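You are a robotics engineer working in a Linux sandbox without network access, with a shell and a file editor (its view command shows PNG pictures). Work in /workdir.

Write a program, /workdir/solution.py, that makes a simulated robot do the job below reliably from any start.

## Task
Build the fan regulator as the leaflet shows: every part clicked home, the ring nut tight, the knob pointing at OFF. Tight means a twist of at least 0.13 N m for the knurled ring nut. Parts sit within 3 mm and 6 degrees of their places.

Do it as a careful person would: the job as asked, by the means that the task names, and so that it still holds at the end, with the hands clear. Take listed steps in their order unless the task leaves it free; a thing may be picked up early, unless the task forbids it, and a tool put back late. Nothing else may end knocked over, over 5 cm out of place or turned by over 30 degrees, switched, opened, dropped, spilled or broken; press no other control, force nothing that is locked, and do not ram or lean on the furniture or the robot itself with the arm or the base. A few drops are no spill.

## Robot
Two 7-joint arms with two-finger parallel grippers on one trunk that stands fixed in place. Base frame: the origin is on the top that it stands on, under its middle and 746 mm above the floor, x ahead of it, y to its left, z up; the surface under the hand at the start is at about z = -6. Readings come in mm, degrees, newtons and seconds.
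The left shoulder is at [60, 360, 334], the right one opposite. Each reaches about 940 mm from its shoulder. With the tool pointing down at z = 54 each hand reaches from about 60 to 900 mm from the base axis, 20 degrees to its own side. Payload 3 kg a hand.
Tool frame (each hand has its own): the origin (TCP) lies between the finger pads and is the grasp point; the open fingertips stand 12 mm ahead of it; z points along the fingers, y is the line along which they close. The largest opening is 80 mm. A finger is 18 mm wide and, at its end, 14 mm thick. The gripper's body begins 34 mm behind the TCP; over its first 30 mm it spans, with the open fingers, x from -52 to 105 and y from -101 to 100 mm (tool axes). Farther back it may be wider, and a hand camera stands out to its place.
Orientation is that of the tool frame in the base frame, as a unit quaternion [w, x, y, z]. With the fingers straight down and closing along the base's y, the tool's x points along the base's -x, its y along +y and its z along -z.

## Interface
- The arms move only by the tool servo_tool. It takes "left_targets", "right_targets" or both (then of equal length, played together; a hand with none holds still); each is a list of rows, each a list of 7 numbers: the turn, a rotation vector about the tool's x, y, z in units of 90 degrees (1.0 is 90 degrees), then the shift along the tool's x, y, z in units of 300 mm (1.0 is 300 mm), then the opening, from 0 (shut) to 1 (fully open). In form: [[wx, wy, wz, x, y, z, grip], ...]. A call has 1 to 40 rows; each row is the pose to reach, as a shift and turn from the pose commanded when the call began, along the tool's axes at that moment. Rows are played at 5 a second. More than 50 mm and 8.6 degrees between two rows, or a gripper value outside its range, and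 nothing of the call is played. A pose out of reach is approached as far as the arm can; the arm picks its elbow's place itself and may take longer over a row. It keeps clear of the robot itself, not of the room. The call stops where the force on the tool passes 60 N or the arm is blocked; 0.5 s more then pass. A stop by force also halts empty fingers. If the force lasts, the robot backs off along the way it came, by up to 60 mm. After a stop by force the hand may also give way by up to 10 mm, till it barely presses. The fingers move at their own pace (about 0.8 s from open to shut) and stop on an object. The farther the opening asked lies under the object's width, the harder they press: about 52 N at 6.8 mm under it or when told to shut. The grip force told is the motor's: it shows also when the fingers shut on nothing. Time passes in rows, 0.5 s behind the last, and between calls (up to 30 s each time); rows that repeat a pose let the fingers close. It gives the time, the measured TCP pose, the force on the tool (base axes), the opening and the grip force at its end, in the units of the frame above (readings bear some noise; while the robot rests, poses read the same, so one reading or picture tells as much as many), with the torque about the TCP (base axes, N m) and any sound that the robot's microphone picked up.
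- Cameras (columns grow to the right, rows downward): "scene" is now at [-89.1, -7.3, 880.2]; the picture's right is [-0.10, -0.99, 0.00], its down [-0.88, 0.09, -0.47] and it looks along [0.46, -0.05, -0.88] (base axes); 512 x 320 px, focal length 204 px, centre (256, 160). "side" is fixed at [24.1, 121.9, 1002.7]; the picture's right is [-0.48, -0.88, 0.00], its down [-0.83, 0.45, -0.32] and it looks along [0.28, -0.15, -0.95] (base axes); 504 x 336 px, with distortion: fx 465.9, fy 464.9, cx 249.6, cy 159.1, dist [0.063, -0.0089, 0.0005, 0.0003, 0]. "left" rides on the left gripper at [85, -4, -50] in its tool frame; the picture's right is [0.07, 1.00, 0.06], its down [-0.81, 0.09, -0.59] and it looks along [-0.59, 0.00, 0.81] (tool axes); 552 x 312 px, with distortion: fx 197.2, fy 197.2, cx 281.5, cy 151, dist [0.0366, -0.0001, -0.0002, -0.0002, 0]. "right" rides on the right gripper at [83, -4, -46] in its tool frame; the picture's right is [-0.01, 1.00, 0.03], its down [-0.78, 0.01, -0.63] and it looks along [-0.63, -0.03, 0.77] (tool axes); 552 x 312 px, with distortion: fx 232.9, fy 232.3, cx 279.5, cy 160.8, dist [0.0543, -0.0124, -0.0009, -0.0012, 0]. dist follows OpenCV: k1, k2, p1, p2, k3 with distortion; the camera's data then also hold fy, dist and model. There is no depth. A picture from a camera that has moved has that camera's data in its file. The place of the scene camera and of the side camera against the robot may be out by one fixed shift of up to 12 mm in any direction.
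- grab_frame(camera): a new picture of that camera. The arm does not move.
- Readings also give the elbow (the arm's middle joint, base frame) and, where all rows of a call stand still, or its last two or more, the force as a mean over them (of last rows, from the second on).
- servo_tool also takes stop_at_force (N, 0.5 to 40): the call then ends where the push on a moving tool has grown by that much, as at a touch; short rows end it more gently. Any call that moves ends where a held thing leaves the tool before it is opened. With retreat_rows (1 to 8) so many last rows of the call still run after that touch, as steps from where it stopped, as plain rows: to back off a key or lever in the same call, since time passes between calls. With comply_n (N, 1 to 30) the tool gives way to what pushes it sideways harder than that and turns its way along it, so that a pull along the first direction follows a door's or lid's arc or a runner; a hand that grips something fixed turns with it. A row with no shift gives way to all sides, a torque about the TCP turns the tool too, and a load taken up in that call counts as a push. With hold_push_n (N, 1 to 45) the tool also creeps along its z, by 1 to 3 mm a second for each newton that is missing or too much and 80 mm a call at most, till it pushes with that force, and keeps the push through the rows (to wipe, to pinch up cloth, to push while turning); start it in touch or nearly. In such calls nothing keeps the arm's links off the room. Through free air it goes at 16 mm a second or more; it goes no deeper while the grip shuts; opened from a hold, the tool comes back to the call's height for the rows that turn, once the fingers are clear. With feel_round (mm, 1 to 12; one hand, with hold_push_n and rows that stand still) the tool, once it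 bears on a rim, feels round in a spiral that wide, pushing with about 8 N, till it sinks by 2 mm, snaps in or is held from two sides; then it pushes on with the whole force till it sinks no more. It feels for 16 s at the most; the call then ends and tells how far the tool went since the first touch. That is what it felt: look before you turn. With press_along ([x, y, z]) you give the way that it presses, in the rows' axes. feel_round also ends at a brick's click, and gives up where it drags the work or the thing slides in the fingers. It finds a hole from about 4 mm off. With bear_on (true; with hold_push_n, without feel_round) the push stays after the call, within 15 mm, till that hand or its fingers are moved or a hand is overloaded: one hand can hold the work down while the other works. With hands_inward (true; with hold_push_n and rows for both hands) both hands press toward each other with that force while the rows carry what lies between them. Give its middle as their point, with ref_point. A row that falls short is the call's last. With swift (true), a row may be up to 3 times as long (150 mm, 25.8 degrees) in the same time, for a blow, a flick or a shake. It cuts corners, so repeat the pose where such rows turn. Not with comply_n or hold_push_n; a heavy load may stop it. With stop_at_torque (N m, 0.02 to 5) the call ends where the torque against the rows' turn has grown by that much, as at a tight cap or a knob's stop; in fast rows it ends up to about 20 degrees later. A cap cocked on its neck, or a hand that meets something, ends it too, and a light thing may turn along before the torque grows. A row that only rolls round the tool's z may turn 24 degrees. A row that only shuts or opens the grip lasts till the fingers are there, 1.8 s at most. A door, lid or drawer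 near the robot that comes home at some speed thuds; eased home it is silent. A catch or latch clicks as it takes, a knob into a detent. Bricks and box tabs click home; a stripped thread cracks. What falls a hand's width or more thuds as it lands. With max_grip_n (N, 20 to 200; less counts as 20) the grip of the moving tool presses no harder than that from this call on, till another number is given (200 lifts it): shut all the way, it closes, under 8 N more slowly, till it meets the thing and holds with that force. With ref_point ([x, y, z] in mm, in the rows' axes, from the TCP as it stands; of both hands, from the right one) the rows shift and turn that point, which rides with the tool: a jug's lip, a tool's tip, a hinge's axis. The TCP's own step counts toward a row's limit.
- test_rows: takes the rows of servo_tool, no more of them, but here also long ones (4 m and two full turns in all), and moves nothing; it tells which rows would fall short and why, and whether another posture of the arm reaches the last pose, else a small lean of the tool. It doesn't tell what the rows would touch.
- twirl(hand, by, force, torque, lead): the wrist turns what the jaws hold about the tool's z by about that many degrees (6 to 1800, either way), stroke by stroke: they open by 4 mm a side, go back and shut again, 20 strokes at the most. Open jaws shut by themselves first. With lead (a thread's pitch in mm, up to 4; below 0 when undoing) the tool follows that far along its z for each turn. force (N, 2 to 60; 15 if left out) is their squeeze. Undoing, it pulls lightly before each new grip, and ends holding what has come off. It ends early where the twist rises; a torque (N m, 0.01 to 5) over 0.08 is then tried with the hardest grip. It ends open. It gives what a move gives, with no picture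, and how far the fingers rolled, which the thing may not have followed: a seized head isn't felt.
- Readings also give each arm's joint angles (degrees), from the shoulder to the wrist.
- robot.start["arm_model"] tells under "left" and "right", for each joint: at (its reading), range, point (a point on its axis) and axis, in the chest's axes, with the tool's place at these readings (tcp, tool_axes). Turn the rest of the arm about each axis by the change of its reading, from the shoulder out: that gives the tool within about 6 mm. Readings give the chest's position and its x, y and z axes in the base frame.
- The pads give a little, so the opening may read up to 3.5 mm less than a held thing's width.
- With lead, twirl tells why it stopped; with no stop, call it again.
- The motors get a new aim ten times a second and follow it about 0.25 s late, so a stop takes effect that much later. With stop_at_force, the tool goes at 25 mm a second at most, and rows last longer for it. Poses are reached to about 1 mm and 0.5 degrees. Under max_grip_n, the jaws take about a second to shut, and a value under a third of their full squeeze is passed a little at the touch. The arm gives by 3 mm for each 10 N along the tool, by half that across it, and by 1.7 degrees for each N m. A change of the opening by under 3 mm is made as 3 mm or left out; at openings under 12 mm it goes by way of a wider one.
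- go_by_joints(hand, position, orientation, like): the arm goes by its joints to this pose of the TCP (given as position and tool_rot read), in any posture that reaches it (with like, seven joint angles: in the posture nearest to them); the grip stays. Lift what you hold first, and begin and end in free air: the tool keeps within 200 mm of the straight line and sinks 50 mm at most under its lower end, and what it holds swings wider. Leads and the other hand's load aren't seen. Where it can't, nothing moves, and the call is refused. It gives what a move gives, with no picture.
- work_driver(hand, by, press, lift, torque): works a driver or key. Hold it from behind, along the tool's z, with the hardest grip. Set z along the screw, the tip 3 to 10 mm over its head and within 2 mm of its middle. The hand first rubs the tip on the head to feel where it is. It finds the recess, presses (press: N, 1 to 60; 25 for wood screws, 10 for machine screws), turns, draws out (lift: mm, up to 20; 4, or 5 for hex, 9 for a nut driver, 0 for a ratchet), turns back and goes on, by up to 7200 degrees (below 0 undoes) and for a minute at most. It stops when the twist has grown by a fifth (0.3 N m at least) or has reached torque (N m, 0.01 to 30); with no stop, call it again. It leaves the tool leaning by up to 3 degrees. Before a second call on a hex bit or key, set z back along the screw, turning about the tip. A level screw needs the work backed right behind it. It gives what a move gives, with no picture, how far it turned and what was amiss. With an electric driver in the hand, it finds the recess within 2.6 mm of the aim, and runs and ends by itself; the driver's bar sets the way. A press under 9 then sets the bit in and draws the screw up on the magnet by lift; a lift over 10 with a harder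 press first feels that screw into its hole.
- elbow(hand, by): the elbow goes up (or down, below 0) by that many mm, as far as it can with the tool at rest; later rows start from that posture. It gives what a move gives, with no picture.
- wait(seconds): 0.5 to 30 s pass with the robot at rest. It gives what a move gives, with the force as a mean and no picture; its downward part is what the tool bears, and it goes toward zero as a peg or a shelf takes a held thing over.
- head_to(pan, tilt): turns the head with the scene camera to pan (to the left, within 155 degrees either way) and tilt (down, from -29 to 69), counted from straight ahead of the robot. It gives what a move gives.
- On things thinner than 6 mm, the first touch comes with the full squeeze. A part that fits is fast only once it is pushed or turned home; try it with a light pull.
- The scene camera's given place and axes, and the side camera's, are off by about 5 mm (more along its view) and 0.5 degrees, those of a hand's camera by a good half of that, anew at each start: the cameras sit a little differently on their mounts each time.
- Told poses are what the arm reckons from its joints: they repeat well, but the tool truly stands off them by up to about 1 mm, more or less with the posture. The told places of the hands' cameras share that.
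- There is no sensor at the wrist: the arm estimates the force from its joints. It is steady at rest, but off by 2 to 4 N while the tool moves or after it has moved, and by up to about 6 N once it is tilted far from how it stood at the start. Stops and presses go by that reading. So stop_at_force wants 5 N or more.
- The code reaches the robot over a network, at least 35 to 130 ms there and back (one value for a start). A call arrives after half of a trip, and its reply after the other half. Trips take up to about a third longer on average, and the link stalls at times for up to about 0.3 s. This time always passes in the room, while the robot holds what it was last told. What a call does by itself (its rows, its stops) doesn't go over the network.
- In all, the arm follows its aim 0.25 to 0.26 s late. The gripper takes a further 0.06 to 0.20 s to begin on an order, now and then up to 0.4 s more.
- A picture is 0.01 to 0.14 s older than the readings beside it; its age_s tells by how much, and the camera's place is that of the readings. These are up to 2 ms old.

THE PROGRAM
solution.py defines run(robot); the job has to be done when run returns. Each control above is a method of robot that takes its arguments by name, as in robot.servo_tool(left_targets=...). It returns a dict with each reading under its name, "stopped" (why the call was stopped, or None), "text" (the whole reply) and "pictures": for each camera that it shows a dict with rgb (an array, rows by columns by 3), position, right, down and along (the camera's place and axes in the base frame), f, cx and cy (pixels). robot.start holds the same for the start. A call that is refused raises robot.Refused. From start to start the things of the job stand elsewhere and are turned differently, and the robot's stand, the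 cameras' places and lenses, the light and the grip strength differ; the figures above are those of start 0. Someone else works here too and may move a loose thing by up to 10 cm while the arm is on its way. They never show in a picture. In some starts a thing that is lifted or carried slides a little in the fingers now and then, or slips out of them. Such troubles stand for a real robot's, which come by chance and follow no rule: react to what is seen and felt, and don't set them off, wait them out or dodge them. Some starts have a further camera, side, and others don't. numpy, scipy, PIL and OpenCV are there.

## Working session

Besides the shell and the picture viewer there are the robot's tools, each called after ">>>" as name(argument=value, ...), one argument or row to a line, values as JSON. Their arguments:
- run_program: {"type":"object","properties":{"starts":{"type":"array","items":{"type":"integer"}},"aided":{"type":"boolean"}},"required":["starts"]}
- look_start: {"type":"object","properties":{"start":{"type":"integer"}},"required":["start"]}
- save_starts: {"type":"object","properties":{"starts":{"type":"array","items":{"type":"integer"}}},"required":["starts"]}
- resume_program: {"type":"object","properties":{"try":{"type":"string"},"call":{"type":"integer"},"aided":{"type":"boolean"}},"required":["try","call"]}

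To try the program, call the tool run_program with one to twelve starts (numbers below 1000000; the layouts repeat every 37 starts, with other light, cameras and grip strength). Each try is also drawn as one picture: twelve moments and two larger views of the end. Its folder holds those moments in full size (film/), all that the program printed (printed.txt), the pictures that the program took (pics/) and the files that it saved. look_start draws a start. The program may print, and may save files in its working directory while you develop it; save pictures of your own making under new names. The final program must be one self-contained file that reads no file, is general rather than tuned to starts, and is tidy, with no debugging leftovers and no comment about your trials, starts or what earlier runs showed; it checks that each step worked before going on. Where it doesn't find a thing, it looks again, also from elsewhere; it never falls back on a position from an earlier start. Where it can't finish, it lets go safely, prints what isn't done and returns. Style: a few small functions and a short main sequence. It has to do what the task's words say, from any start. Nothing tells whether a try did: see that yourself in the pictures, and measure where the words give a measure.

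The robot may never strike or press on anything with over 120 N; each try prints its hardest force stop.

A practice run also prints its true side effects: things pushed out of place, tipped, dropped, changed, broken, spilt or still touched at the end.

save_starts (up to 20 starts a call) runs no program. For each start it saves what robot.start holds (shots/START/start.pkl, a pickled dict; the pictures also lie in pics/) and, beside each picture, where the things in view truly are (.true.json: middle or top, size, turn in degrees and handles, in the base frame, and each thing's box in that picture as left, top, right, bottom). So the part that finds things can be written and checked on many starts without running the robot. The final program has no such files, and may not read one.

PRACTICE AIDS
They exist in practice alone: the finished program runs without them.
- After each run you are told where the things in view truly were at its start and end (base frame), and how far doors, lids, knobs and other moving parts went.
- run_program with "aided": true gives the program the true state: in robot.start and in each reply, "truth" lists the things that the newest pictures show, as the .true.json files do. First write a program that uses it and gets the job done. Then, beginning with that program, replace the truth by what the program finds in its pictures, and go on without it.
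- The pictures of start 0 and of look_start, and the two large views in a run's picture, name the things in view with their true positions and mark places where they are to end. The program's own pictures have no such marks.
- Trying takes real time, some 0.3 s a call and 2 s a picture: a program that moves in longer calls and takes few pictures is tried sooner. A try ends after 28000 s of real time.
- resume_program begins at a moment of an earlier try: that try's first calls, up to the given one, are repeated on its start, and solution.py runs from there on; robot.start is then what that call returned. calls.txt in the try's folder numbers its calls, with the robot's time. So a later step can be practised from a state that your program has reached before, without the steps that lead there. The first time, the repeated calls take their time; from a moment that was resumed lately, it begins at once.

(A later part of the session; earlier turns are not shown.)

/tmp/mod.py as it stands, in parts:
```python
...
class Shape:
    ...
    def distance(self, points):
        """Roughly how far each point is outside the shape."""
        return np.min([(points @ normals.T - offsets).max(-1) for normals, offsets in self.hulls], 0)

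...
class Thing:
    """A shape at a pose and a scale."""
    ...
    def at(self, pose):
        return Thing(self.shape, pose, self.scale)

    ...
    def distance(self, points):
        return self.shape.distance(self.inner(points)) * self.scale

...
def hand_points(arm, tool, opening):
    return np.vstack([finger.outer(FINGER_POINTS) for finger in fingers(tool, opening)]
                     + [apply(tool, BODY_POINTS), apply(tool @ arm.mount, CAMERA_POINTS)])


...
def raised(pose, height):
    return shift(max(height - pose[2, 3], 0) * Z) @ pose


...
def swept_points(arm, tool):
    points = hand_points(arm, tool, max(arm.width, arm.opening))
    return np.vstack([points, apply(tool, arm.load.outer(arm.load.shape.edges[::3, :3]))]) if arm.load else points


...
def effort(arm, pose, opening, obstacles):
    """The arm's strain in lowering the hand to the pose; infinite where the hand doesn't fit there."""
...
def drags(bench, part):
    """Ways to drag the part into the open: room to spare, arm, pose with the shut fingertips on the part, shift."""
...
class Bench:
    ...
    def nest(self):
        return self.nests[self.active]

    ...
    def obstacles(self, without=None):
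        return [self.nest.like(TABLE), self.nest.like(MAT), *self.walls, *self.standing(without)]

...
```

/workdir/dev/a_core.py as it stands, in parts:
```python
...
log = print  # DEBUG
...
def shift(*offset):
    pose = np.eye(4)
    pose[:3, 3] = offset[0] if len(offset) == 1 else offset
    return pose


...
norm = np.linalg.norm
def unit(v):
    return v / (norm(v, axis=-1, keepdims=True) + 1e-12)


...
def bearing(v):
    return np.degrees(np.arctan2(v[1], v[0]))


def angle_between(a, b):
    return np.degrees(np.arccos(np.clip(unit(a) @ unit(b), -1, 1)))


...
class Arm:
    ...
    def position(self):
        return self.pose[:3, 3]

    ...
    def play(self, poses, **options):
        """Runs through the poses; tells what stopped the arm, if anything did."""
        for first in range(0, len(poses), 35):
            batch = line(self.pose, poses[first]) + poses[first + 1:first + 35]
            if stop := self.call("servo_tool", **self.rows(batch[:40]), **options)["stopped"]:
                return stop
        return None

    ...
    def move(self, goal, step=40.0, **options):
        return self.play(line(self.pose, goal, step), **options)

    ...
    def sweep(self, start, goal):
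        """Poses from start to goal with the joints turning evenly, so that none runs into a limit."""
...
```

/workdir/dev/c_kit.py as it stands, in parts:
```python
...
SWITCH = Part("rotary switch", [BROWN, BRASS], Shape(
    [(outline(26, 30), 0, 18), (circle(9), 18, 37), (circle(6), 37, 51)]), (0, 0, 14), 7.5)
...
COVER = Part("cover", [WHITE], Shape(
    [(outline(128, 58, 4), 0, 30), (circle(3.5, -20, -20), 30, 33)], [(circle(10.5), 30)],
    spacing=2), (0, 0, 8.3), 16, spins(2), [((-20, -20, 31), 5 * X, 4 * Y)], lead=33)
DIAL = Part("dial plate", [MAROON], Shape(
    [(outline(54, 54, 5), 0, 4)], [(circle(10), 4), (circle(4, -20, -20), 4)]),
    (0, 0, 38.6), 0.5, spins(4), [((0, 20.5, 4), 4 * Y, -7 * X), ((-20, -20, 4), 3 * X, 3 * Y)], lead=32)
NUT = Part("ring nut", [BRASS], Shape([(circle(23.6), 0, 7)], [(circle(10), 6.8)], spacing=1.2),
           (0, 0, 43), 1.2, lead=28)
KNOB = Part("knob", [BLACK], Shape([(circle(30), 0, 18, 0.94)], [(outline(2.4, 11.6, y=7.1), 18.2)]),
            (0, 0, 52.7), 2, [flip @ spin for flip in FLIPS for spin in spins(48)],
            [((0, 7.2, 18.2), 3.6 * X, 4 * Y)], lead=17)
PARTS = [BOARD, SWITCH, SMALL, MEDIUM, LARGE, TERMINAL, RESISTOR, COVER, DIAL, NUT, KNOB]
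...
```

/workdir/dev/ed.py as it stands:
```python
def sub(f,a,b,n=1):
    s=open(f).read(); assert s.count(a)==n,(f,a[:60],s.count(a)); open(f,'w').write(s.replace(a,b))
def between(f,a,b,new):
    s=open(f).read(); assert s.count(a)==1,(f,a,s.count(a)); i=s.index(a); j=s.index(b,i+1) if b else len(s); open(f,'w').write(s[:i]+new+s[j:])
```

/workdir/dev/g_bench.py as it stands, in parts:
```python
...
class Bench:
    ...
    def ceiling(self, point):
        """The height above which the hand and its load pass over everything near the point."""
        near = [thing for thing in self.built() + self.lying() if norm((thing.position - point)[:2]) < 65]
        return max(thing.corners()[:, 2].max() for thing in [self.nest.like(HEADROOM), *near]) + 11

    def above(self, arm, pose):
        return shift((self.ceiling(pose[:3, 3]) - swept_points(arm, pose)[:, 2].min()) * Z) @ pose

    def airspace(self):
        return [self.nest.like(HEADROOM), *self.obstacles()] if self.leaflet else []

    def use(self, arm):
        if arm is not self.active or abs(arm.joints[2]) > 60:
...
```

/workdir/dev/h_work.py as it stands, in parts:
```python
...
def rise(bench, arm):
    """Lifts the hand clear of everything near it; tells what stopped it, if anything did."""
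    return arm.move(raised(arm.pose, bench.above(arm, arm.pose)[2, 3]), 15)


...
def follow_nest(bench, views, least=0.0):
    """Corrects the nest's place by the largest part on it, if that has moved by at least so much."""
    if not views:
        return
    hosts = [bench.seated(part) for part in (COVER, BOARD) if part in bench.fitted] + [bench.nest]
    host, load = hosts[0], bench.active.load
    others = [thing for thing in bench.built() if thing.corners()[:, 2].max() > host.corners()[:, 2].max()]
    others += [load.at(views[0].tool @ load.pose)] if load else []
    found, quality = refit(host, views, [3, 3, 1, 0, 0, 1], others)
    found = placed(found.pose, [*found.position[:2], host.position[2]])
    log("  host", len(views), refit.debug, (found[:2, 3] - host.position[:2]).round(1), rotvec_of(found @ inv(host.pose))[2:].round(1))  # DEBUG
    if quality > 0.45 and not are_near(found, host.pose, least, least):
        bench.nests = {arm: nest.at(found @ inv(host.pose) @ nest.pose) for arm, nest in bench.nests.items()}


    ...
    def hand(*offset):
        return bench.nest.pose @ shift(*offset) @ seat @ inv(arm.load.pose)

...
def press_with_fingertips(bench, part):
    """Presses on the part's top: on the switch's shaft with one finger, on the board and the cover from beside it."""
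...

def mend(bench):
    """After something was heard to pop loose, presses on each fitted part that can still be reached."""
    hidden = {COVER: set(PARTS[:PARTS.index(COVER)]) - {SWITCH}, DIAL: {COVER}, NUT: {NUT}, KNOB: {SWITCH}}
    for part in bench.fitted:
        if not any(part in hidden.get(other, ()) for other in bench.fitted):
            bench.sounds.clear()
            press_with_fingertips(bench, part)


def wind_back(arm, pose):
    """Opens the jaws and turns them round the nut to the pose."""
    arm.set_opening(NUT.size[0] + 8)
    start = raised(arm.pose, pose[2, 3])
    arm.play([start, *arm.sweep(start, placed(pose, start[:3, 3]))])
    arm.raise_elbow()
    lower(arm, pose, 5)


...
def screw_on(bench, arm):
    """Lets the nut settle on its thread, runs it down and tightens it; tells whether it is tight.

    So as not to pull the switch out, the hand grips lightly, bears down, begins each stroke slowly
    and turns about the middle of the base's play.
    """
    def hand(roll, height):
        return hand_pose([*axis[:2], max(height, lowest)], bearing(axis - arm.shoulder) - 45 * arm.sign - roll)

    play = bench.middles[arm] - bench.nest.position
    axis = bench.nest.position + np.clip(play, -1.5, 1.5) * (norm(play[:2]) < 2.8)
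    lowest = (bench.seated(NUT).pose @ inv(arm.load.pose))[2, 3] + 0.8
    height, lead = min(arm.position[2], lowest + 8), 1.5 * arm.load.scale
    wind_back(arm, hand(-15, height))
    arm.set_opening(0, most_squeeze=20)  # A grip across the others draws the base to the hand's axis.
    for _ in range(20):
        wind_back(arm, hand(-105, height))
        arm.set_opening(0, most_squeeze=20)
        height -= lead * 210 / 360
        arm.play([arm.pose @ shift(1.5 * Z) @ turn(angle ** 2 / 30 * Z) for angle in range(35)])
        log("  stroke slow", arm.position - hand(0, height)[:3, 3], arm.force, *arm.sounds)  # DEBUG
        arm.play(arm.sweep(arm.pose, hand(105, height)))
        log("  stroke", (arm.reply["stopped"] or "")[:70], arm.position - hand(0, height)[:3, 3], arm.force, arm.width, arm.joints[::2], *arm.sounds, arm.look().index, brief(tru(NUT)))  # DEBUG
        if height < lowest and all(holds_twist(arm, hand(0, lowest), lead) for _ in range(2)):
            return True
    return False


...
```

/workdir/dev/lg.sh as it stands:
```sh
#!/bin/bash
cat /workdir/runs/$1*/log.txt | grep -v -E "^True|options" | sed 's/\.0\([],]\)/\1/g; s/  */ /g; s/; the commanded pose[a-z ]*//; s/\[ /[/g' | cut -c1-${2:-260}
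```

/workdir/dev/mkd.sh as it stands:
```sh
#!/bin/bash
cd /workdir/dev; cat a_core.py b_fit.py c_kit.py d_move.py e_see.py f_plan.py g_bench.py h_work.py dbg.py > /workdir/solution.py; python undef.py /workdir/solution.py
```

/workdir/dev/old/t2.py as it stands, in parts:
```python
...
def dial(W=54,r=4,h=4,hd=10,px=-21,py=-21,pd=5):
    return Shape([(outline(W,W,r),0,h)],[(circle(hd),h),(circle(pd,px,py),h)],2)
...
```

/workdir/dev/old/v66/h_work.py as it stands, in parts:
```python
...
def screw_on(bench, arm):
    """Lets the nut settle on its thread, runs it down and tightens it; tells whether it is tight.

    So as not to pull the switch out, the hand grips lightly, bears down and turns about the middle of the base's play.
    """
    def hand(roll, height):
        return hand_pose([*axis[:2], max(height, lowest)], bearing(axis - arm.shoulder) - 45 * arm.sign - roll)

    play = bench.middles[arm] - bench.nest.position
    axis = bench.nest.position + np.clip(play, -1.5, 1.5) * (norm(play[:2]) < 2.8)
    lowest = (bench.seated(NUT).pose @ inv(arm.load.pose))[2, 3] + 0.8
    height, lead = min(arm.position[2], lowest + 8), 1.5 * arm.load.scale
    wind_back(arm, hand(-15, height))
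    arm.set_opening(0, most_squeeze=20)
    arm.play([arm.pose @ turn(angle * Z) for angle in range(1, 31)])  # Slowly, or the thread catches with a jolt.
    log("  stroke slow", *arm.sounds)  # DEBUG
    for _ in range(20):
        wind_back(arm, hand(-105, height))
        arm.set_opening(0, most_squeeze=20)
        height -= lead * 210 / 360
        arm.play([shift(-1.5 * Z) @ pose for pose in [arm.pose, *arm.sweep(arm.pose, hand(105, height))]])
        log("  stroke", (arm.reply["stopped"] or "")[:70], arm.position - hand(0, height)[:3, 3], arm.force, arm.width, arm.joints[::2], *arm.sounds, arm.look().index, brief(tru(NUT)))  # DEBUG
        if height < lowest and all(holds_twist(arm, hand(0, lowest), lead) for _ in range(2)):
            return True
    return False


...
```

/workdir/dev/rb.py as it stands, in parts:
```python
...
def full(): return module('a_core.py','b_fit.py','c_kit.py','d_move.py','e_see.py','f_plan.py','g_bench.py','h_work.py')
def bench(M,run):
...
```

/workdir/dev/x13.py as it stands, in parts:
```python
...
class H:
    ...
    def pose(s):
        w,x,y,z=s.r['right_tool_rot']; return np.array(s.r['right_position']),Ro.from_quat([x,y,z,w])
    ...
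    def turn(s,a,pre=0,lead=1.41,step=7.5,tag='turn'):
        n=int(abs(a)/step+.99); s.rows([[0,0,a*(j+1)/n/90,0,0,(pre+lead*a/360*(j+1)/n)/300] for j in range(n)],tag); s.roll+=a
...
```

View /workdir/dev/m.png

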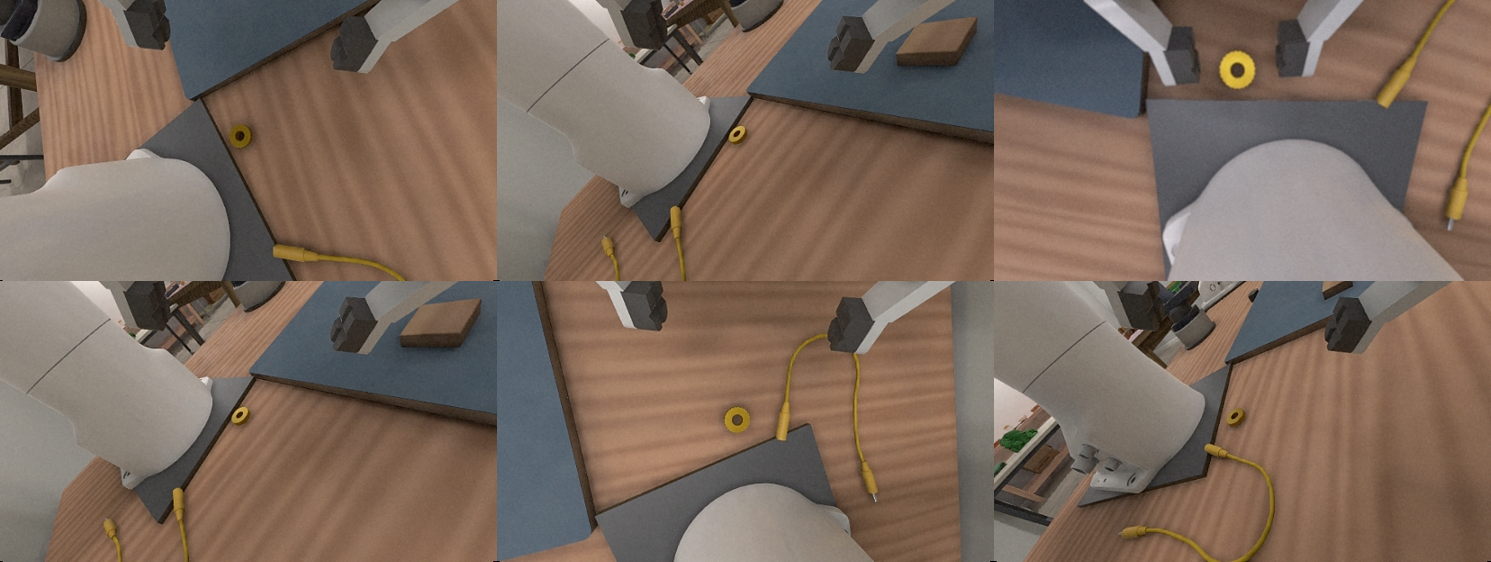

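```bash
cd /workdir/dev; ./lg.sh 067_start2002 190 | sed -n '/^ring nut/,/no way/p' | grep " short " | sed 's/the arm would meet//; s/short //; s/ and 0.0.*//' | awk '{k=$1$2$3$4; if(!(k in s)){s[k]=1; print}}' | cut -c1-150
```

```text
 left [182.7 -331.25 8.41] [69.97 59.48 0. 79.71 60.77 61.28 48.1 ] 24 row 24:  the robot's body; short by 37.0 mm
```

```bash
cd /workdir/dev; ./lg.sh 067_start2002 190 | sed -n '/^ring nut/,/ picked/p' | grep " short " | cut -c1-40 | uniq -c; cat > k3.py <<'E'
from rb import *
M=full(); M.log=lambda *a:None
V,survey,B=bench(M,'067_start2002')
B.fitted=M.PARTS[:9]
nut=M.Thing(M.NUT.shape,M.shift(176.6,-320.6,-6.6),B.nest.scale)
for yaw in (0,4,8,12):
    B.loose={M.NUT:nut.at(nut.pose@M.turn(yaw*M.Z))}; B.out_of_reach=[]; B.tried=[]
    obs=B.obstacles(); out=[]
    for name,G in (('easy',M.easy_grasps),('awk',M.awkward_grasps)):
        for g in G(M.NUT,B.loose[M.NUT]):
            for a in B.arms:
                e=M.effort(a,g.pose,g.opening,obs)
                if e<np.inf: out.append((name,a.side[0],int(M.bearing(g.pose[:3,2])),int(M.angle_between(g.pose[:3,2],-M.Z)),g.pose[:3,3].round().astype(int).tolist(),int(g.opening),round(float(e),1),round(float(B.stand.distance(M.hand_points(a,g.pose,g.opening)).min()),1)))
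    print(yaw,len(out),sorted(out,key=lambda o:-o[-1])[:4])
D=sorted(M.drags(B,M.NUT),key=lambda o:-o[0]); print(len(D),[(round(d[0],1),d[1].side[0],int(M.bearing(d[2][:3,2])),int(M.angle_between(d[2][:3,2],-M.Z)),d[3].round()) for d in D[:5]])
E
export OMP_NUM_THREADS=1; python k3.py
```

```text
      4  short left [182.7 -331.25 8.41] [69.97 
      4  short left [183.27 -330.53 8.41] [70.56
0 12 [('awk', 'l', -149, 50, [193, -340, 9], 79, 0.0, 9.5), ('awk', 'l', -165, 50, [188, -343, 9], 79, 0.0, 8.0), ('awk', 'l', -165, 50, [184, -331, 9], 53, 0.0, 7.5), ('awk', 'l', -165, 50, [181, -319, 9], 36, 0.0, 6.6)]
4 10 [('awk', 'l', -146, 50, [195, -339, 9], 79, 0.1, 9.6), ('awk', 'l', -161, 50, [189, -343, 9], 79, 0.0, 8.9), ('awk', 'l', -161, 50, [185, -330, 9], 53, 0.0, 7.9), ('awk', 'l', -146, 50, [192, -340, 9], 79, 0.1, 6.8)]
8 9 [('awk', 'l', -156, 50, [191, -342, 9], 79, 0.0, 9.4), ('awk', 'l', -156, 50, [186, -330, 9], 53, 0.0, 8.3), ('awk', 'l', -156, 50, [188, -343, 9], 79, 0.0, 6.5), ('awk', 'l', -156, 50, [183, -331, 9], 53, 0.0, 5.6)]
12 12 [('awk', 'l', -152, 50, [192, -341, 9], 79, 0.0, 9.4), ('awk', 'l', -168, 50, [187, -344, 9], 79, 0.0, 7.6), ('awk', 'l', -168, 50, [184, -331, 9], 53, 0.0, 6.7), ('awk', 'l', -152, 50, [190, -342, 9], 79, 0.0, 6.5)]
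2 [(np.float64(4.0), 'r', 170, 56, array([43., 12.,  0.])), (np.float64(0.3), 'r', 160, 56, array([43., 12.,  0.]))]
```

```bash
cd /workdir/dev; cat > e64.py <<'E'
from ed import *
between('h_work.py','''        arm.play([arm.pose @ shift(1.5 * Z) @ turn(angle ** 2''','''        log("  stroke", (arm''','''        arm.play([shift(-1.5 * Z) @ pose for pose in [arm.pose, *arm.sweep(arm.pose, hand(105, height))]])
''')
sub('h_work.py','''    So as not to pull the switch out, the hand grips lightly, bears down, begins each stroke slowly
    and turns about the middle of the base's play.
''','''    So as not to pull the switch out, the hand grips lightly, bears down and turns about the middle of the base's play.
''')
sub('h_work.py','''    start = raised(arm.pose, pose[2, 3])
''','''    start = raised(arm.pose, pose[2, 3] + 2)
''')
sub('h_work.py','''    """Opens the jaws and turns them round the nut to the pose."""''','''    """Opens the jaws and turns them round the nut to the pose, clear of the dial."""''')
sub('h_work.py','''    if quality > 0.45 and not are_near''','''    if quality > (0.45 if len(views) > 1 else 0.6) and not are_near''')
between('h_work.py','def mend(bench):','def wind_back','''def mend(bench):
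    """After something was heard to pop loose, presses on each fitted part that can still be reached."""
    hidden = {COVER: set(PARTS[:PARTS.index(COVER)]) - {SWITCH}, DIAL: {COVER}, NUT: {NUT}, KNOB: {SWITCH}}
    missing = bench.sounds.count("pop") - bench.sounds.count("snap") + (bench.fitted[-1] not in (DIAL, NUT))
    for part in bench.fitted:
        if not any(part in hidden.get(other, ()) for other in bench.fitted):
            bench.sounds.clear()
            press_with_fingertips(bench, part)
            missing -= bench.clicked
    if missing > 0:
        print("A part popped loose and was not heard to click home again.")


''')
between('g_bench.py','    def above(self, arm, pose):','    def airspace','''    def above(self, arm, pose):
        """Whence the hand comes down to the pose: from straight above, but aslant close to an arm's foot."""
        out = min(((pose[:3, 3] - other.shoulder) * [1, 1, 0] for other in self.arms), key=norm)
        up = self.ceiling(pose[:3, 3]) - swept_points(arm, pose)[:, 2].min()
        return shift(up * Z + max(150 - norm(out), 0) * unit(out)) @ pose

''')
sub('h_work.py','''    return arm.move(raised(arm.pose, bench.above(arm, arm.pose)[2, 3]), 15)''','''    return arm.move(raised(bench.above(arm, arm.pose), arm.position[2]), 15)''')
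E
python e64.py; ./mkd.sh; python -c "
print([(n,n%37) for n in (2039,2076,2004,2006,2008,2010,2011,2012,2013,2014,2015,2016)])"
```

```text
unused __getattr__
unused os
[(2039, 4), (2076, 4), (2004, 6), (2006, 8), (2008, 10), (2010, 12), (2011, 13), (2012, 14), (2013, 15), (2014, 16), (2015, 17), (2016, 18)]
```

>>> run_program(
  starts=[2039,2076,2004,2006,2008,2010,2011,2012,2013,2014,2015,2016],
)

```text
start 2039: the program ran to its end; ended at 1909 s after 1143 calls; force stops 0; side effects: none; picture: runs/071_start2039/film.png
truly, at the start (base frame, mm): dial plate middle [330.0, -228.0, 18.0], turned 159.0 degrees; circuit board middle [411.0, 231.0, 19.0], turned 98.0 degrees; rotary switch middle [272.0, 229.0, 17.0], turned 121.0 degrees; large capacitor middle [379.0, 344.0, 11.0], turned -56.0 degrees; medium capacitor middle [325.0, 236.0, 10.0], turned -47.0 degrees; small capacitor middle [275.0, 63.0, 9.0], turned -19.0 degrees; ceramic resistor middle [143.0, -119.0, -2.0], turned 177.0 degrees; terminal block middle [186.0, 115.0, -2.0], turned -180.0 degrees; regulator cover middle [355.0, -124.0, 21.0], turned 66.0 degrees; knurled ring nut middle [177.0, -321.0, -3.0], turned 21.0 degrees; regulator knob middle [182.0, 3.0, 2.0], turned -88.0 degrees; fan regulator leaflet middle [567.0, -41.0, 126.0], turned -98.0 degrees; regulator base middle [333.0, 40.0, 14.0], turned -101.0 degrees; regulator kit board middle [324.0, 42.0, 5.0], turned -101.0 degrees
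truly, at the end (base frame, mm): dial plate middle [334.0, 40.0, 43.0], turned -100.0 degrees; circuit board middle [334.0, 40.0, 19.0], turned -102.0 degrees; rotary switch middle [334.0, 40.0, 42.0], turned 78.0 degrees; large capacitor middle [339.0, 64.0, 27.0], turned -102.0 degrees; medium capacitor middle [342.0, 81.0, 26.0], turned 78.0 degrees; small capacitor middle [329.0, 18.0, 25.0], turned 78.0 degrees; ceramic resistor middle [327.0, 6.0, 26.0], turned -102.0 degrees; terminal block middle [324.0, -6.0, 26.0], turned 78.0 degrees; regulator cover middle [334.0, 40.0, 29.0], turned -102.0 degrees; knurled ring nut middle [334.0, 40.0, 49.0], turned -148.0 degrees; regulator knob middle [334.0, 40.0, 63.0], turned -100.0 degrees
Looking again: the part did not come up with the hand.
Looking again: the part slipped out.
Looking again: the dial plate has slipped.

start 2076: the program ran to its end; ended at 1952 s after 1187 calls; force stops 0; side effects: none; picture: runs/071_start2076/film.png
truly, at the start (base frame, mm): dial plate middle [330.0, -228.0, 18.0], turned 159.0 degrees; circuit board middle [411.0, 231.0, 19.0], turned 98.0 degrees; rotary switch middle [272.0, 229.0, 17.0], turned 121.0 degrees; large capacitor middle [379.0, 344.0, 11.0], turned -56.0 degrees; medium capacitor middle [325.0, 236.0, 10.0], turned -47.0 degrees; small capacitor middle [275.0, 63.0, 9.0], turned -19.0 degrees; ceramic resistor middle [157.0, -117.0, 1.0], turned 172.0 degrees; terminal block middle [205.0, 95.0, -2.0], turned -7.0 degrees; regulator cover middle [355.0, -124.0, 21.0], turned 66.0 degrees; knurled ring nut middle [177.0, -321.0, -3.0], turned 21.0 degrees; regulator knob middle [182.0, 3.0, 2.0], turned -88.0 degrees; fan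 regulator leaflet middle [567.0, -41.0, 126.0], turned -98.0 degrees; regulator base middle [333.0, 40.0, 14.0], turned -101.0 degrees; regulator kit board middle [324.0, 42.0, 5.0], turned -101.0 degrees
truly, at the end (base frame, mm): dial plate middle [334.0, 39.0, 43.0], turned -102.0 degrees; circuit board middle [334.0, 39.0, 19.0], turned -101.0 degrees; rotary switch middle [334.0, 39.0, 42.0], turned 79.0 degrees; large capacitor middle [339.0, 64.0, 27.0], turned -101.0 degrees; medium capacitor middle [342.0, 81.0, 26.0], turned -101.0 degrees; small capacitor middle [329.0, 17.0, 25.0], turned -102.0 degrees; ceramic resistor middle [327.0, 6.0, 26.0], turned -101.0 degrees; terminal block middle [324.0, -7.0, 26.0], turned -102.0 degrees; regulator cover middle [334.0, 39.0, 29.0], turned -101.0 degrees; knurled ring nut middle [334.0, 39.0, 49.0], turned 132.0 degrees; regulator knob middle [334.0, 39.0, 63.0], turned -101.0 degrees
Looking again: the part slipped out.
Looking again: the part slipped out.
Looking again: the hand met something on its way down.

start 2004: the program ran to its end; ended at 1668 s after 958 calls; force stops 0; side effects: none; picture: runs/071_start2004/film.png
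truly, at the start (base frame, mm): dial plate middle [362.0, -90.0, 19.0], turned -165.0 degrees; circuit board middle [347.0, 386.0, 20.0], turned -72.0 degrees; rotary switch middle [238.0, 340.0, 18.0], turned 46.0 degrees; large capacitor middle [351.0, 501.0, 11.0], turned 39.0 degrees; medium capacitor middle [373.0, 270.0, 10.0], turned 173.0 degrees; small capacitor middle [378.0, 303.0, 9.0], turned -112.0 degrees; ceramic resistor middle [192.0, 11.0, 10.0], turned 173.0 degrees; terminal block middle [156.0, 167.0, -1.0], turned 53.0 degrees; regulator cover middle [361.0, 60.0, 22.0], turned 4.0 degrees; knurled ring nut middle [175.0, -98.0, -2.0], turned -87.0 degrees; regulator knob middle [149.0, 36.0, 3.0], turned 165.0 degrees; fan regulator leaflet middle [557.0, 176.0, 127.0], turned -91.0 degrees; regulator base middle [309.0, 181.0, 15.0], turned -89.0 degrees; regulator kit board middle [300.0, 181.0, 6.0], turned -89.0 degrees
truly, at the end (base frame, mm): dial plate middle [310.0, 182.0, 44.0], turned -89.0 degrees; circuit board middle [309.0, 182.0, 20.0], turned -89.0 degrees; rotary switch middle [309.0, 182.0, 43.0], turned -89.0 degrees; large capacitor middle [309.0, 207.0, 28.0], turned 91.0 degrees; medium capacitor middle [309.0, 224.0, 27.0], turned -90.0 degrees; small capacitor middle [310.0, 159.0, 26.0], turned -88.0 degrees; ceramic resistor middle [310.0, 148.0, 26.0], turned -89.0 degrees; terminal block middle [310.0, 135.0, 26.0], turned -89.0 degrees; regulator cover middle [309.0, 182.0, 29.0], turned -89.0 degrees; knurled ring nut middle [309.0, 182.0, 50.0], turned 48.0 degrees; regulator knob middle [309.0, 182.0, 63.0], turned -87.0 degrees

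start 2006: the program ran to its end; ended at 1962 s after 1171 calls; force stops 0; side effects: none; picture: runs/071_start2006/film.png
truly, at the start (base frame, mm): dial plate middle [316.0, -251.0, 16.0], turned -165.0 degrees; circuit board middle [409.0, 209.0, 17.0], turned 108.0 degrees; rotary switch middle [261.0, 28.0, 15.0], turned 114.0 degrees; large capacitor middle [256.0, 98.0, 8.0], turned 105.0 degrees; medium capacitor middle [361.0, 103.0, 7.0], turned -163.0 degrees; small capacitor middle [252.0, -249.0, 6.0], turned 41.0 degrees; ceramic resistor middle [188.0, 95.0, -5.0], turned -85.0 degrees; terminal block middle [451.0, 140.0, 7.0], turned 4.0 degrees; regulator cover middle [338.0, -134.0, 19.0], turned -165.0 degrees; knurled ring nut middle [107.0, -251.0, -6.0], turned -89.0 degrees; regulator knob middle [151.0, -17.0, -1.0], turned 71.0 degrees; fan regulator leaflet middle [573.0, -46.0, 123.0], turned -106.0 degrees
truly, at the end (base frame, mm): dial plate middle [329.0, 22.0, 42.0], turned -102.0 degrees; circuit board middle [329.0, 21.0, 17.0], turned -102.0 degrees; rotary switch middle [329.0, 21.0, 40.0], turned -102.0 degrees; large capacitor middle [334.0, 47.0, 25.0], turned -102.0 degrees; medium capacitor middle [338.0, 64.0, 24.0], turned -102.0 degrees; small capacitor middle [324.0, -1.0, 23.0], turned 79.0 degrees; ceramic resistor middle [321.0, -13.0, 23.0], turned -102.0 degrees; terminal block middle [319.0, -25.0, 23.0], turned 78.0 degrees; regulator cover middle [329.0, 21.0, 26.0], turned -102.0 degrees; knurled ring nut middle [329.0, 21.0, 47.0], turned 5.0 degrees; regulator knob middle [329.0, 21.0, 61.0], turned -103.0 degrees
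Looking again: the part can't be carried there.
Looking again: the arm was stopped on its way.

start 2008: the program ran to its end; ended at 1796 s after 1091 calls; force stops 0; side effects: none; picture: runs/071_start2008/film.png
truly, at the start (base frame, mm): dial plate middle [413.0, -269.0, 19.0], turned 18.0 degrees; circuit board middle [353.0, 221.0, 20.0], turned -96.0 degrees; rotary switch middle [269.0, 294.0, 18.0], turned -19.0 degrees; large capacitor middle [273.0, 255.0, 12.0], turned -153.0 degrees; medium capacitor middle [267.0, -2.0, 11.0], turned 116.0 degrees; small capacitor middle [217.0, -1.0, 10.0], turned -138.0 degrees; ceramic resistor middle [180.0, -91.0, -2.0], turned -38.0 degrees; terminal block middle [380.0, 119.0, 11.0], turned 173.0 degrees; regulator cover middle [345.0, -139.0, 23.0], turned 104.0 degrees; knurled ring nut middle [200.0, -295.0, -3.0], turned 130.0 degrees; regulator knob middle [199.0, -175.0, 3.0], turned -9.0 degrees; fan regulator leaflet middle [564.0, 84.0, 126.0], turned -83.0 degrees; yellow link lead middle [367.0, -549.0, -4.0]; yellow link plug middle [304.0, -470.0, -1.0], turned 58.0 degrees; yellow link plug middle [290.0, -576.0, -1.0], turned 77.0 degrees; regulator base middle [332.0, 5.0, 16.0], turned -84.0 degrees
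truly, at the end (base frame, mm): dial plate middle [332.0, 4.0, 46.0], turned -85.0 degrees; circuit board middle [332.0, 5.0, 21.0], turned -84.0 degrees; rotary switch middle [332.0, 5.0, 45.0], turned -86.0 degrees; large capacitor middle [330.0, 31.0, 29.0], turned 96.0 degrees; medium capacitor middle [328.0, 49.0, 28.0], turned -84.0 degrees; small capacitor middle [335.0, -19.0, 27.0], turned -84.0 degrees; ceramic resistor middle [336.0, -31.0, 28.0], turned 96.0 degrees; terminal block middle [337.0, -45.0, 28.0], turned 96.0 degrees; regulator cover middle [332.0, 5.0, 31.0], turned -84.0 degrees; knurled ring nut middle [332.0, 5.0, 52.0], turned -170.0 degrees; regulator knob middle [332.0, 5.0, 67.0], turned -85.0 degrees
Looking again: the part slipped out.

start 2010: the program ran to its end; ended at 1807 s after 1064 calls; force stops 0; side effects: none; picture: runs/071_start2010/film.png
truly, at the start (base frame, mm): dial plate middle [327.0, -276.0, 17.0], turned -169.0 degrees; circuit board middle [430.0, 210.0, 18.0], turned -119.0 degrees; rotary switch middle [400.0, 339.0, 16.0], turned 123.0 degrees; large capacitor middle [348.0, 277.0, 9.0], turned 146.0 degrees; medium capacitor middle [352.0, 146.0, 8.0], turned -66.0 degrees; small capacitor middle [255.0, -108.0, 7.0], turned -79.0 degrees; ceramic resistor middle [251.0, -61.0, 8.0], turned 2.0 degrees; terminal block middle [249.0, -316.0, 8.0], turned -114.0 degrees; regulator cover middle [337.0, -144.0, 20.0], turned -131.0 degrees; knurled ring nut middle [206.0, -256.0, 7.0], turned 172.0 degrees; regulator knob middle [164.0, -126.0, 6.0], turned -137.0 degrees; fan regulator leaflet middle [585.0, -100.0, 124.0], turned -103.0 degrees; regulator base middle [345.0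, 9.0, 13.0], turned -103.0 degrees; regulator kit board middle [335.0, 11.0, 3.0], turned -103.0 degrees
truly, at the end (base frame, mm): dial plate middle [346.0, 7.0, 44.0], turned -103.0 degrees; circuit board middle [345.0, 7.0, 18.0], turned -103.0 degrees; rotary switch middle [345.0, 7.0, 42.0], turned -103.0 degrees; large capacitor middle [351.0, 33.0, 27.0], turned 77.0 degrees; medium capacitor middle [355.0, 50.0, 26.0], turned 76.0 degrees; small capacitor middle [340.0, -15.0, 25.0], turned 77.0 degrees; ceramic resistor middle [337.0, -27.0, 25.0], turned 77.0 degrees; terminal block middle [334.0, -40.0, 25.0], turned 77.0 degrees; regulator cover middle [345.0, 7.0, 28.0], turned -103.0 degrees; knurled ring nut middle [345.0, 7.0, 50.0], turned -47.0 degrees; regulator knob middle [345.0, 7.0, 64.0], turned -103.0 degrees
Looking again: the hand holds 0 mm instead of 17 mm.

start 2011: the program ran to its end; ended at 1715 s after 1036 calls; force stops 0; side effects: none; picture: runs/071_start2011/film.png
truly, at the start (base frame, mm): dial plate middle [405.0, -231.0, 22.0], turned -6.0 degrees; circuit board middle [342.0, 227.0, 23.0], turned 108.0 degrees; rotary switch middle [387.0, 260.0, 21.0], turned -174.0 degrees; large capacitor middle [192.0, 375.0, 4.0], turned 51.0 degrees; medium capacitor middle [430.0, 24.0, 14.0], turned 9.0 degrees; small capacitor middle [371.0, 150.0, 13.0], turned 50.0 degrees; ceramic resistor middle [173.0, -13.0, 2.0], turned 174.0 degrees; terminal block middle [349.0, -348.0, 3.0], turned 53.0 degrees; regulator cover middle [402.0, -112.0, 25.0], turned 103.0 degrees; knurled ring nut middle [299.0, -366.0, 2.0], turned -80.0 degrees; regulator knob middle [231.0, -196.0, 18.0], turned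 -1.0 degrees; fan regulator leaflet middle [580.0, 7.0, 131.0], turned -79.0 degrees; yellow link lead middle [301.0, -456.0, 0.0]; regulator base middle [326.0, 23.0, 19.0], turned -83.0 degrees; regulator kit board middle [317.0, 22.0, 9.0], turned -83.0 degrees; yellow link plug middle [258.0, -509.0, 3.0], turned 114.0 degrees
truly, at the end (base frame, mm): dial plate middle [326.0, 23.0, 48.0], turned -84.0 degrees; circuit board middle [326.0, 23.0, 23.0], turned -83.0 degrees; rotary switch middle [326.0, 23.0, 46.0], turned 97.0 degrees; large capacitor middle [323.0, 48.0, 31.0], turned 97.0 degrees; medium capacitor middle [321.0, 65.0, 30.0], turned 97.0 degrees; small capacitor middle [329.0, 1.0, 29.0], turned -83.0 degrees; ceramic resistor middle [330.0, -11.0, 30.0], turned -84.0 degrees; terminal block middle [332.0, -23.0, 30.0], turned 96.0 degrees; regulator cover middle [326.0, 23.0, 33.0], turned -83.0 degrees; knurled ring nut middle [326.0, 23.0, 53.0], turned -27.0 degrees; regulator knob middle [326.0, 23.0, 67.0], turned -84.0 degrees
Looking again: the part slipped out.

start 2012: the program ran to its end; ended at 2907 s after 2166 calls; force stops 0; side effects: none; picture: runs/071_start2012/film.png
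truly, at the start (base frame, mm): dial plate middle [363.0, -208.0, 19.0], turned 167.0 degrees; circuit board middle [389.0, 277.0, 20.0], turned 95.0 degrees; rotary switch middle [261.0, 144.0, 18.0], turned 81.0 degrees; large capacitor middle [317.0, 368.0, 11.0], turned -27.0 degrees; medium capacitor middle [442.0, 100.0, 10.0], turned -28.0 degrees; small capacitor middle [255.0, -48.0, 9.0], turned -114.0 degrees; ceramic resistor middle [264.0, 72.0, 9.0], turned -18.0 degrees; terminal block middle [321.0, 165.0, 10.0], turned -8.0 degrees; regulator cover middle [375.0, -98.0, 22.0], turned 94.0 degrees; knurled ring nut middle [251.0, -243.0, 9.0], turned -54.0 degrees; regulator knob middle [220.0, 21.0, 14.0], turned 133.0 degrees; fan regulator leaflet middle [584.0, 93.0, 126.0], turned -90.0 degrees; regulator base middle [331.0, 73.0, 15.0], turned -94.0 degrees; regulator kit board middle [321.0, 74.0, 5.0], turned -94.0 degrees; yellow link plug middle [213.0, -396.0, -2.0], turned 21.0 degrees
truly, at the end (base frame, mm): dial plate middle [331.0, 74.0, 45.0], turned -137.0 degrees; circuit board middle [331.0, 73.0, 20.0], turned -94.0 degrees; rotary switch middle [331.0, 73.0, 44.0], turned -94.0 degrees; large capacitor middle [333.0, 99.0, 28.0], turned 86.0 degrees; medium capacitor middle [334.0, 117.0, 27.0], turned -94.0 degrees; small capacitor middle [329.0, 49.0, 26.0], turned -94.0 degrees; ceramic resistor middle [328.0, 37.0, 27.0], turned -94.0 degrees; terminal block middle [327.0, 24.0, 27.0], turned -94.0 degrees; regulator cover middle [331.0, 73.0, 30.0], turned 86.0 degrees; knurled ring nut middle [331.0, 73.0, 51.0], turned -118.0 degrees; regulator knob middle [331.0, 73.0, 65.0], turned -94.0 degrees
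Looking again: the dial plate does not go into its seat.
Looking again: the dial plate is not in sight.
Looking again: the dial plate does not go into its seat.
Looking again: the dial plate does not go into its seat.
Looking again: the dial plate does not go into its seat.
Looking again: the dial plate does not go into its seat.
Looking again: the ring nut is not where it seemed to be.

start 2013: the program ran to its end; ended at 2776 s after 1938 calls; force stops 1, the hardest at 60 N; side effects: none; picture: runs/071_start2013/film.png
truly, at the start (base frame, mm): dial plate middle [358.0, -283.0, 18.0], turned 4.0 degrees; circuit board middle [435.0, 181.0, 19.0], turned -88.0 degrees; rotary switch middle [406.0, 346.0, 6.0], turned -6.0 degrees; large capacitor middle [419.0, 276.0, 10.0], turned 139.0 degrees; medium capacitor middle [484.0, -64.0, 4.0], turned -26.0 degrees; small capacitor middle [502.0, 31.0, -3.0], turned -4.0 degrees; ceramic resistor middle [284.0, 43.0, 9.0], turned -153.0 degrees; terminal block middle [263.0, -104.0, 10.0], turned 135.0 degrees; regulator cover middle [341.0, -163.0, 21.0], turned 38.0 degrees; knurled ring nut middle [183.0, -350.0, -3.0], turned -6.0 degrees; regulator knob middle [231.0, -116.0, 13.0], turned 81.0 degrees; fan regulator leaflet middle [622.0, -44.0, 126.0], turned -102.0 degrees; regulator base middle [364.0, -14.0, 14.0], turned -101.0 degrees; regulator kit board middle [355.0, -12.0, 5.0], turned -101.0 degrees
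truly, at the end (base frame, mm): dial plate middle [309.0, 6.0, 43.0], turned -116.0 degrees; circuit board middle [308.0, 6.0, 19.0], turned -116.0 degrees; rotary switch middle [308.0, 6.0, 42.0], turned 65.0 degrees; large capacitor middle [319.0, 29.0, 27.0], turned -116.0 degrees; medium capacitor middle [326.0, 44.0, 26.0], turned -116.0 degrees; small capacitor middle [298.0, -14.0, 25.0], turned -116.0 degrees; ceramic resistor middle [293.0, -25.0, 26.0], turned 64.0 degrees; terminal block middle [288.0, -36.0, 26.0], turned 64.0 degrees; regulator cover middle [308.0, 6.0, 29.0], turned -116.0 degrees; knurled ring nut middle [183.0, -350.0, -3.0], turned -6.0 degrees; regulator knob middle [153.0, -61.0, 13.0], turned 64.0 degrees
Looking again: the ring nut is not where it seemed to be.
Looking again: the ring nut is not where it seemed to be.
Looking again: the ring nut is not where it seemed to be.
Looking again: the part slipped out.
Looking again: the ring nut is not where it seemed to be.
Looking again: the hand met something on its way down.
Looking again: the part slipped out.
Looking again: the ring nut is not where it seemed to be.
Looking again: the hand holds 0 mm instead of 7 mm.
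Looking again: the part slipped out.
Looking again: the hand met something on its way down.
Looking again: the part slipped out.
Looking again: the part slipped out.
Looking again: the ring nut is not where it seemed to be.
Looking again: the ring nut is not where it seemed to be.
Looking again: the ring nut is not where it seemed to be.
Looking again: the ring nut is not where it seemed to be.
Looking again: the ring nut is not where it seemed to be.
Looking again: the hand met something on its way down.
Looking again: the ring nut is not where it seemed to be.
Stopped: the ring nut could not be fitted. Not fitted: ring nut, knob

start 2014: the program ran to its end; ended at 1521 s after 899 calls; force stops 0; side effects: none; picture: runs/071_start2014/film.png
truly, at the start (base frame, mm): dial plate middle [342.0, -216.0, 21.0], turned 169.0 degrees; circuit board middle [414.0, 256.0, 22.0], turned -117.0 degrees; rotary switch middle [183.0, 87.0, 9.0], turned -56.0 degrees; large capacitor middle [272.0, 116.0, 14.0], turned -177.0 degrees; medium capacitor middle [397.0, 169.0, 13.0], turned -90.0 degrees; small capacitor middle [324.0, 172.0, 12.0], turned -135.0 degrees; ceramic resistor middle [295.0, -329.0, 1.0], turned 130.0 degrees; terminal block middle [144.0, -121.0, 1.0], turned -54.0 degrees; regulator cover middle [317.0, -106.0, 24.0], turned 86.0 degrees; knurled ring nut middle [151.0, -260.0, 0.0], turned 36.0 degrees; regulator knob middle [251.0, -52.0, 16.0], turned -80.0 degrees; fan regulator leaflet middle [595.0, 57.0, 129.0], turned -101.0 degrees; regulator base middle [340.0, 62.0, 17.0], turned -99.0 degrees
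truly, at the end (base frame, mm): dial plate middle [340.0, 63.0, 47.0], turned -97.0 degrees; circuit board middle [340.0, 62.0, 22.0], turned -100.0 degrees; rotary switch middle [340.0, 62.0, 46.0], turned -100.0 degrees; large capacitor middle [344.0, 88.0, 30.0], turned 80.0 degrees; medium capacitor middle [347.0, 104.0, 29.0], turned 79.0 degrees; small capacitor middle [336.0, 40.0, 29.0], turned 81.0 degrees; ceramic resistor middle [334.0, 28.0, 29.0], turned -100.0 degrees; terminal block middle [332.0, 16.0, 29.0], turned -99.0 degrees; regulator cover middle [340.0, 62.0, 32.0], turned -100.0 degrees; knurled ring nut middle [340.0, 62.0, 53.0], turned 109.0 degrees; regulator knob middle [340.0, 62.0, 67.0], turned -97.0 degrees

start 2015: the program ran to its end; ended at 1987 s after 1301 calls; force stops 1, the hardest at 63 N; side effects: none; picture: runs/071_start2015/film.png
truly, at the start (base frame, mm): dial plate middle [433.0, -81.0, 18.0], turned 162.0 degrees; circuit board middle [338.0, 369.0, 19.0], turned 98.0 degrees; rotary switch middle [188.0, 133.0, 6.0], turned -21.0 degrees; large capacitor middle [210.0, 449.0, 10.0], turned -34.0 degrees; medium capacitor middle [466.0, 120.0, -2.0], turned -168.0 degrees; small capacitor middle [401.0, 277.0, 9.0], turned -44.0 degrees; ceramic resistor middle [375.0, -218.0, -2.0], turned -177.0 degrees; terminal block middle [235.0, 165.0, 10.0], turned -128.0 degrees; regulator cover middle [403.0, -6.0, 21.0], turned 19.0 degrees; knurled ring nut middle [292.0, -177.0, 4.0], turned -128.0 degrees; regulator knob middle [274.0, -18.0, 13.0], turned 173.0 degrees; fan regulator leaflet middle [592.0, 218.0, 126.0], turned -81.0 degrees; yellow link lead middle [377.0, -330.0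, -4.0]; regulator base middle [339.0, 168.0, 14.0], turned -80.0 degrees; regulator kit board middle [330.0, 166.0, 5.0], turned -80.0 degrees; yellow link plug middle [342.0, -388.0, -1.0], turned 100.0 degrees
truly, at the end (base frame, mm): dial plate middle [339.0, 169.0, 43.0], turned -80.0 degrees; circuit board middle [340.0, 169.0, 19.0], turned -80.0 degrees; rotary switch middle [340.0, 169.0, 42.0], turned 99.0 degrees; large capacitor middle [335.0, 194.0, 27.0], turned 100.0 degrees; medium capacitor middle [333.0, 210.0, 26.0], turned 99.0 degrees; small capacitor middle [343.0, 147.0, 25.0], turned 98.0 degrees; ceramic resistor middle [345.0, 135.0, 26.0], turned 99.0 degrees; terminal block middle [347.0, 123.0, 26.0], turned 100.0 degrees; regulator cover middle [340.0, 169.0, 29.0], turned -80.0 degrees; knurled ring nut middle [340.0, 169.0, 49.0], turned 37.0 degrees; regulator knob middle [340.0, 169.0, 62.0], turned -77.0 degrees
Looking again: the part did not come up with the hand.
Looking again: the ring nut is not where it seemed to be.
Looking again: the ring nut is not where it seemed to be.
Looking again: the ring nut is not where it seemed to be.

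start 2016: the program ran to its end; ended at 2060 s after 1217 calls; force stops 0; side effects: none; picture: runs/071_start2016/film.png
truly, at the start (base frame, mm): dial plate middle [372.0, -157.0, 22.0], turned 165.0 degrees; circuit board middle [458.0, 314.0, 23.0], turned 89.0 degrees; rotary switch middle [397.0, 345.0, 21.0], turned -51.0 degrees; large capacitor middle [513.0, 368.0, 14.0], turned 147.0 degrees; medium capacitor middle [338.0, 163.0, 13.0], turned 75.0 degrees; small capacitor middle [461.0, 80.0, 12.0], turned -108.0 degrees; ceramic resistor middle [228.0, -71.0, 13.0], turned -3.0 degrees; terminal block middle [306.0, 184.0, 13.0], turned -137.0 degrees; regulator cover middle [368.0, -19.0, 25.0], turned 79.0 degrees; knurled ring nut middle [162.0, -205.0, 1.0], turned 96.0 degrees; regulator knob middle [222.0, -26.0, 17.0], turned 42.0 degrees; fan regulator leaflet middle [618.0, 58.0, 130.0], turned -100.0 degrees; yellow link lead middle [413.0, 611.0, -1.0]; regulator base middle [380.0, 122.0, 18.0], turned -102.0 degrees; regulator kit board middle [371.0, 124.0, 8.0], turned -102.0 degrees; yellow link plug middle [381.0, 696.0, 2.0], turned 30.0 degrees
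truly, at the end (base frame, mm): dial plate middle [381.0, 121.0, 48.0], turned -102.0 degrees; circuit board middle [381.0, 121.0, 23.0], turned -102.0 degrees; rotary switch middle [381.0, 121.0, 46.0], turned -102.0 degrees; large capacitor middle [387.0, 147.0, 31.0], turned 78.0 degrees; medium capacitor middle [390.0, 164.0, 30.0], turned 77.0 degrees; small capacitor middle [376.0, 99.0, 29.0], turned 76.0 degrees; ceramic resistor middle [374.0, 87.0, 30.0], turned 78.0 degrees; terminal block middle [371.0, 75.0, 30.0], turned 78.0 degrees; regulator cover middle [381.0, 121.0, 33.0], turned -102.0 degrees; knurled ring nut middle [381.0, 121.0, 54.0], turned 34.0 degrees; regulator knob middle [381.0, 121.0, 68.0], turned -104.0 degrees
Looking again: the part slipped out.
```

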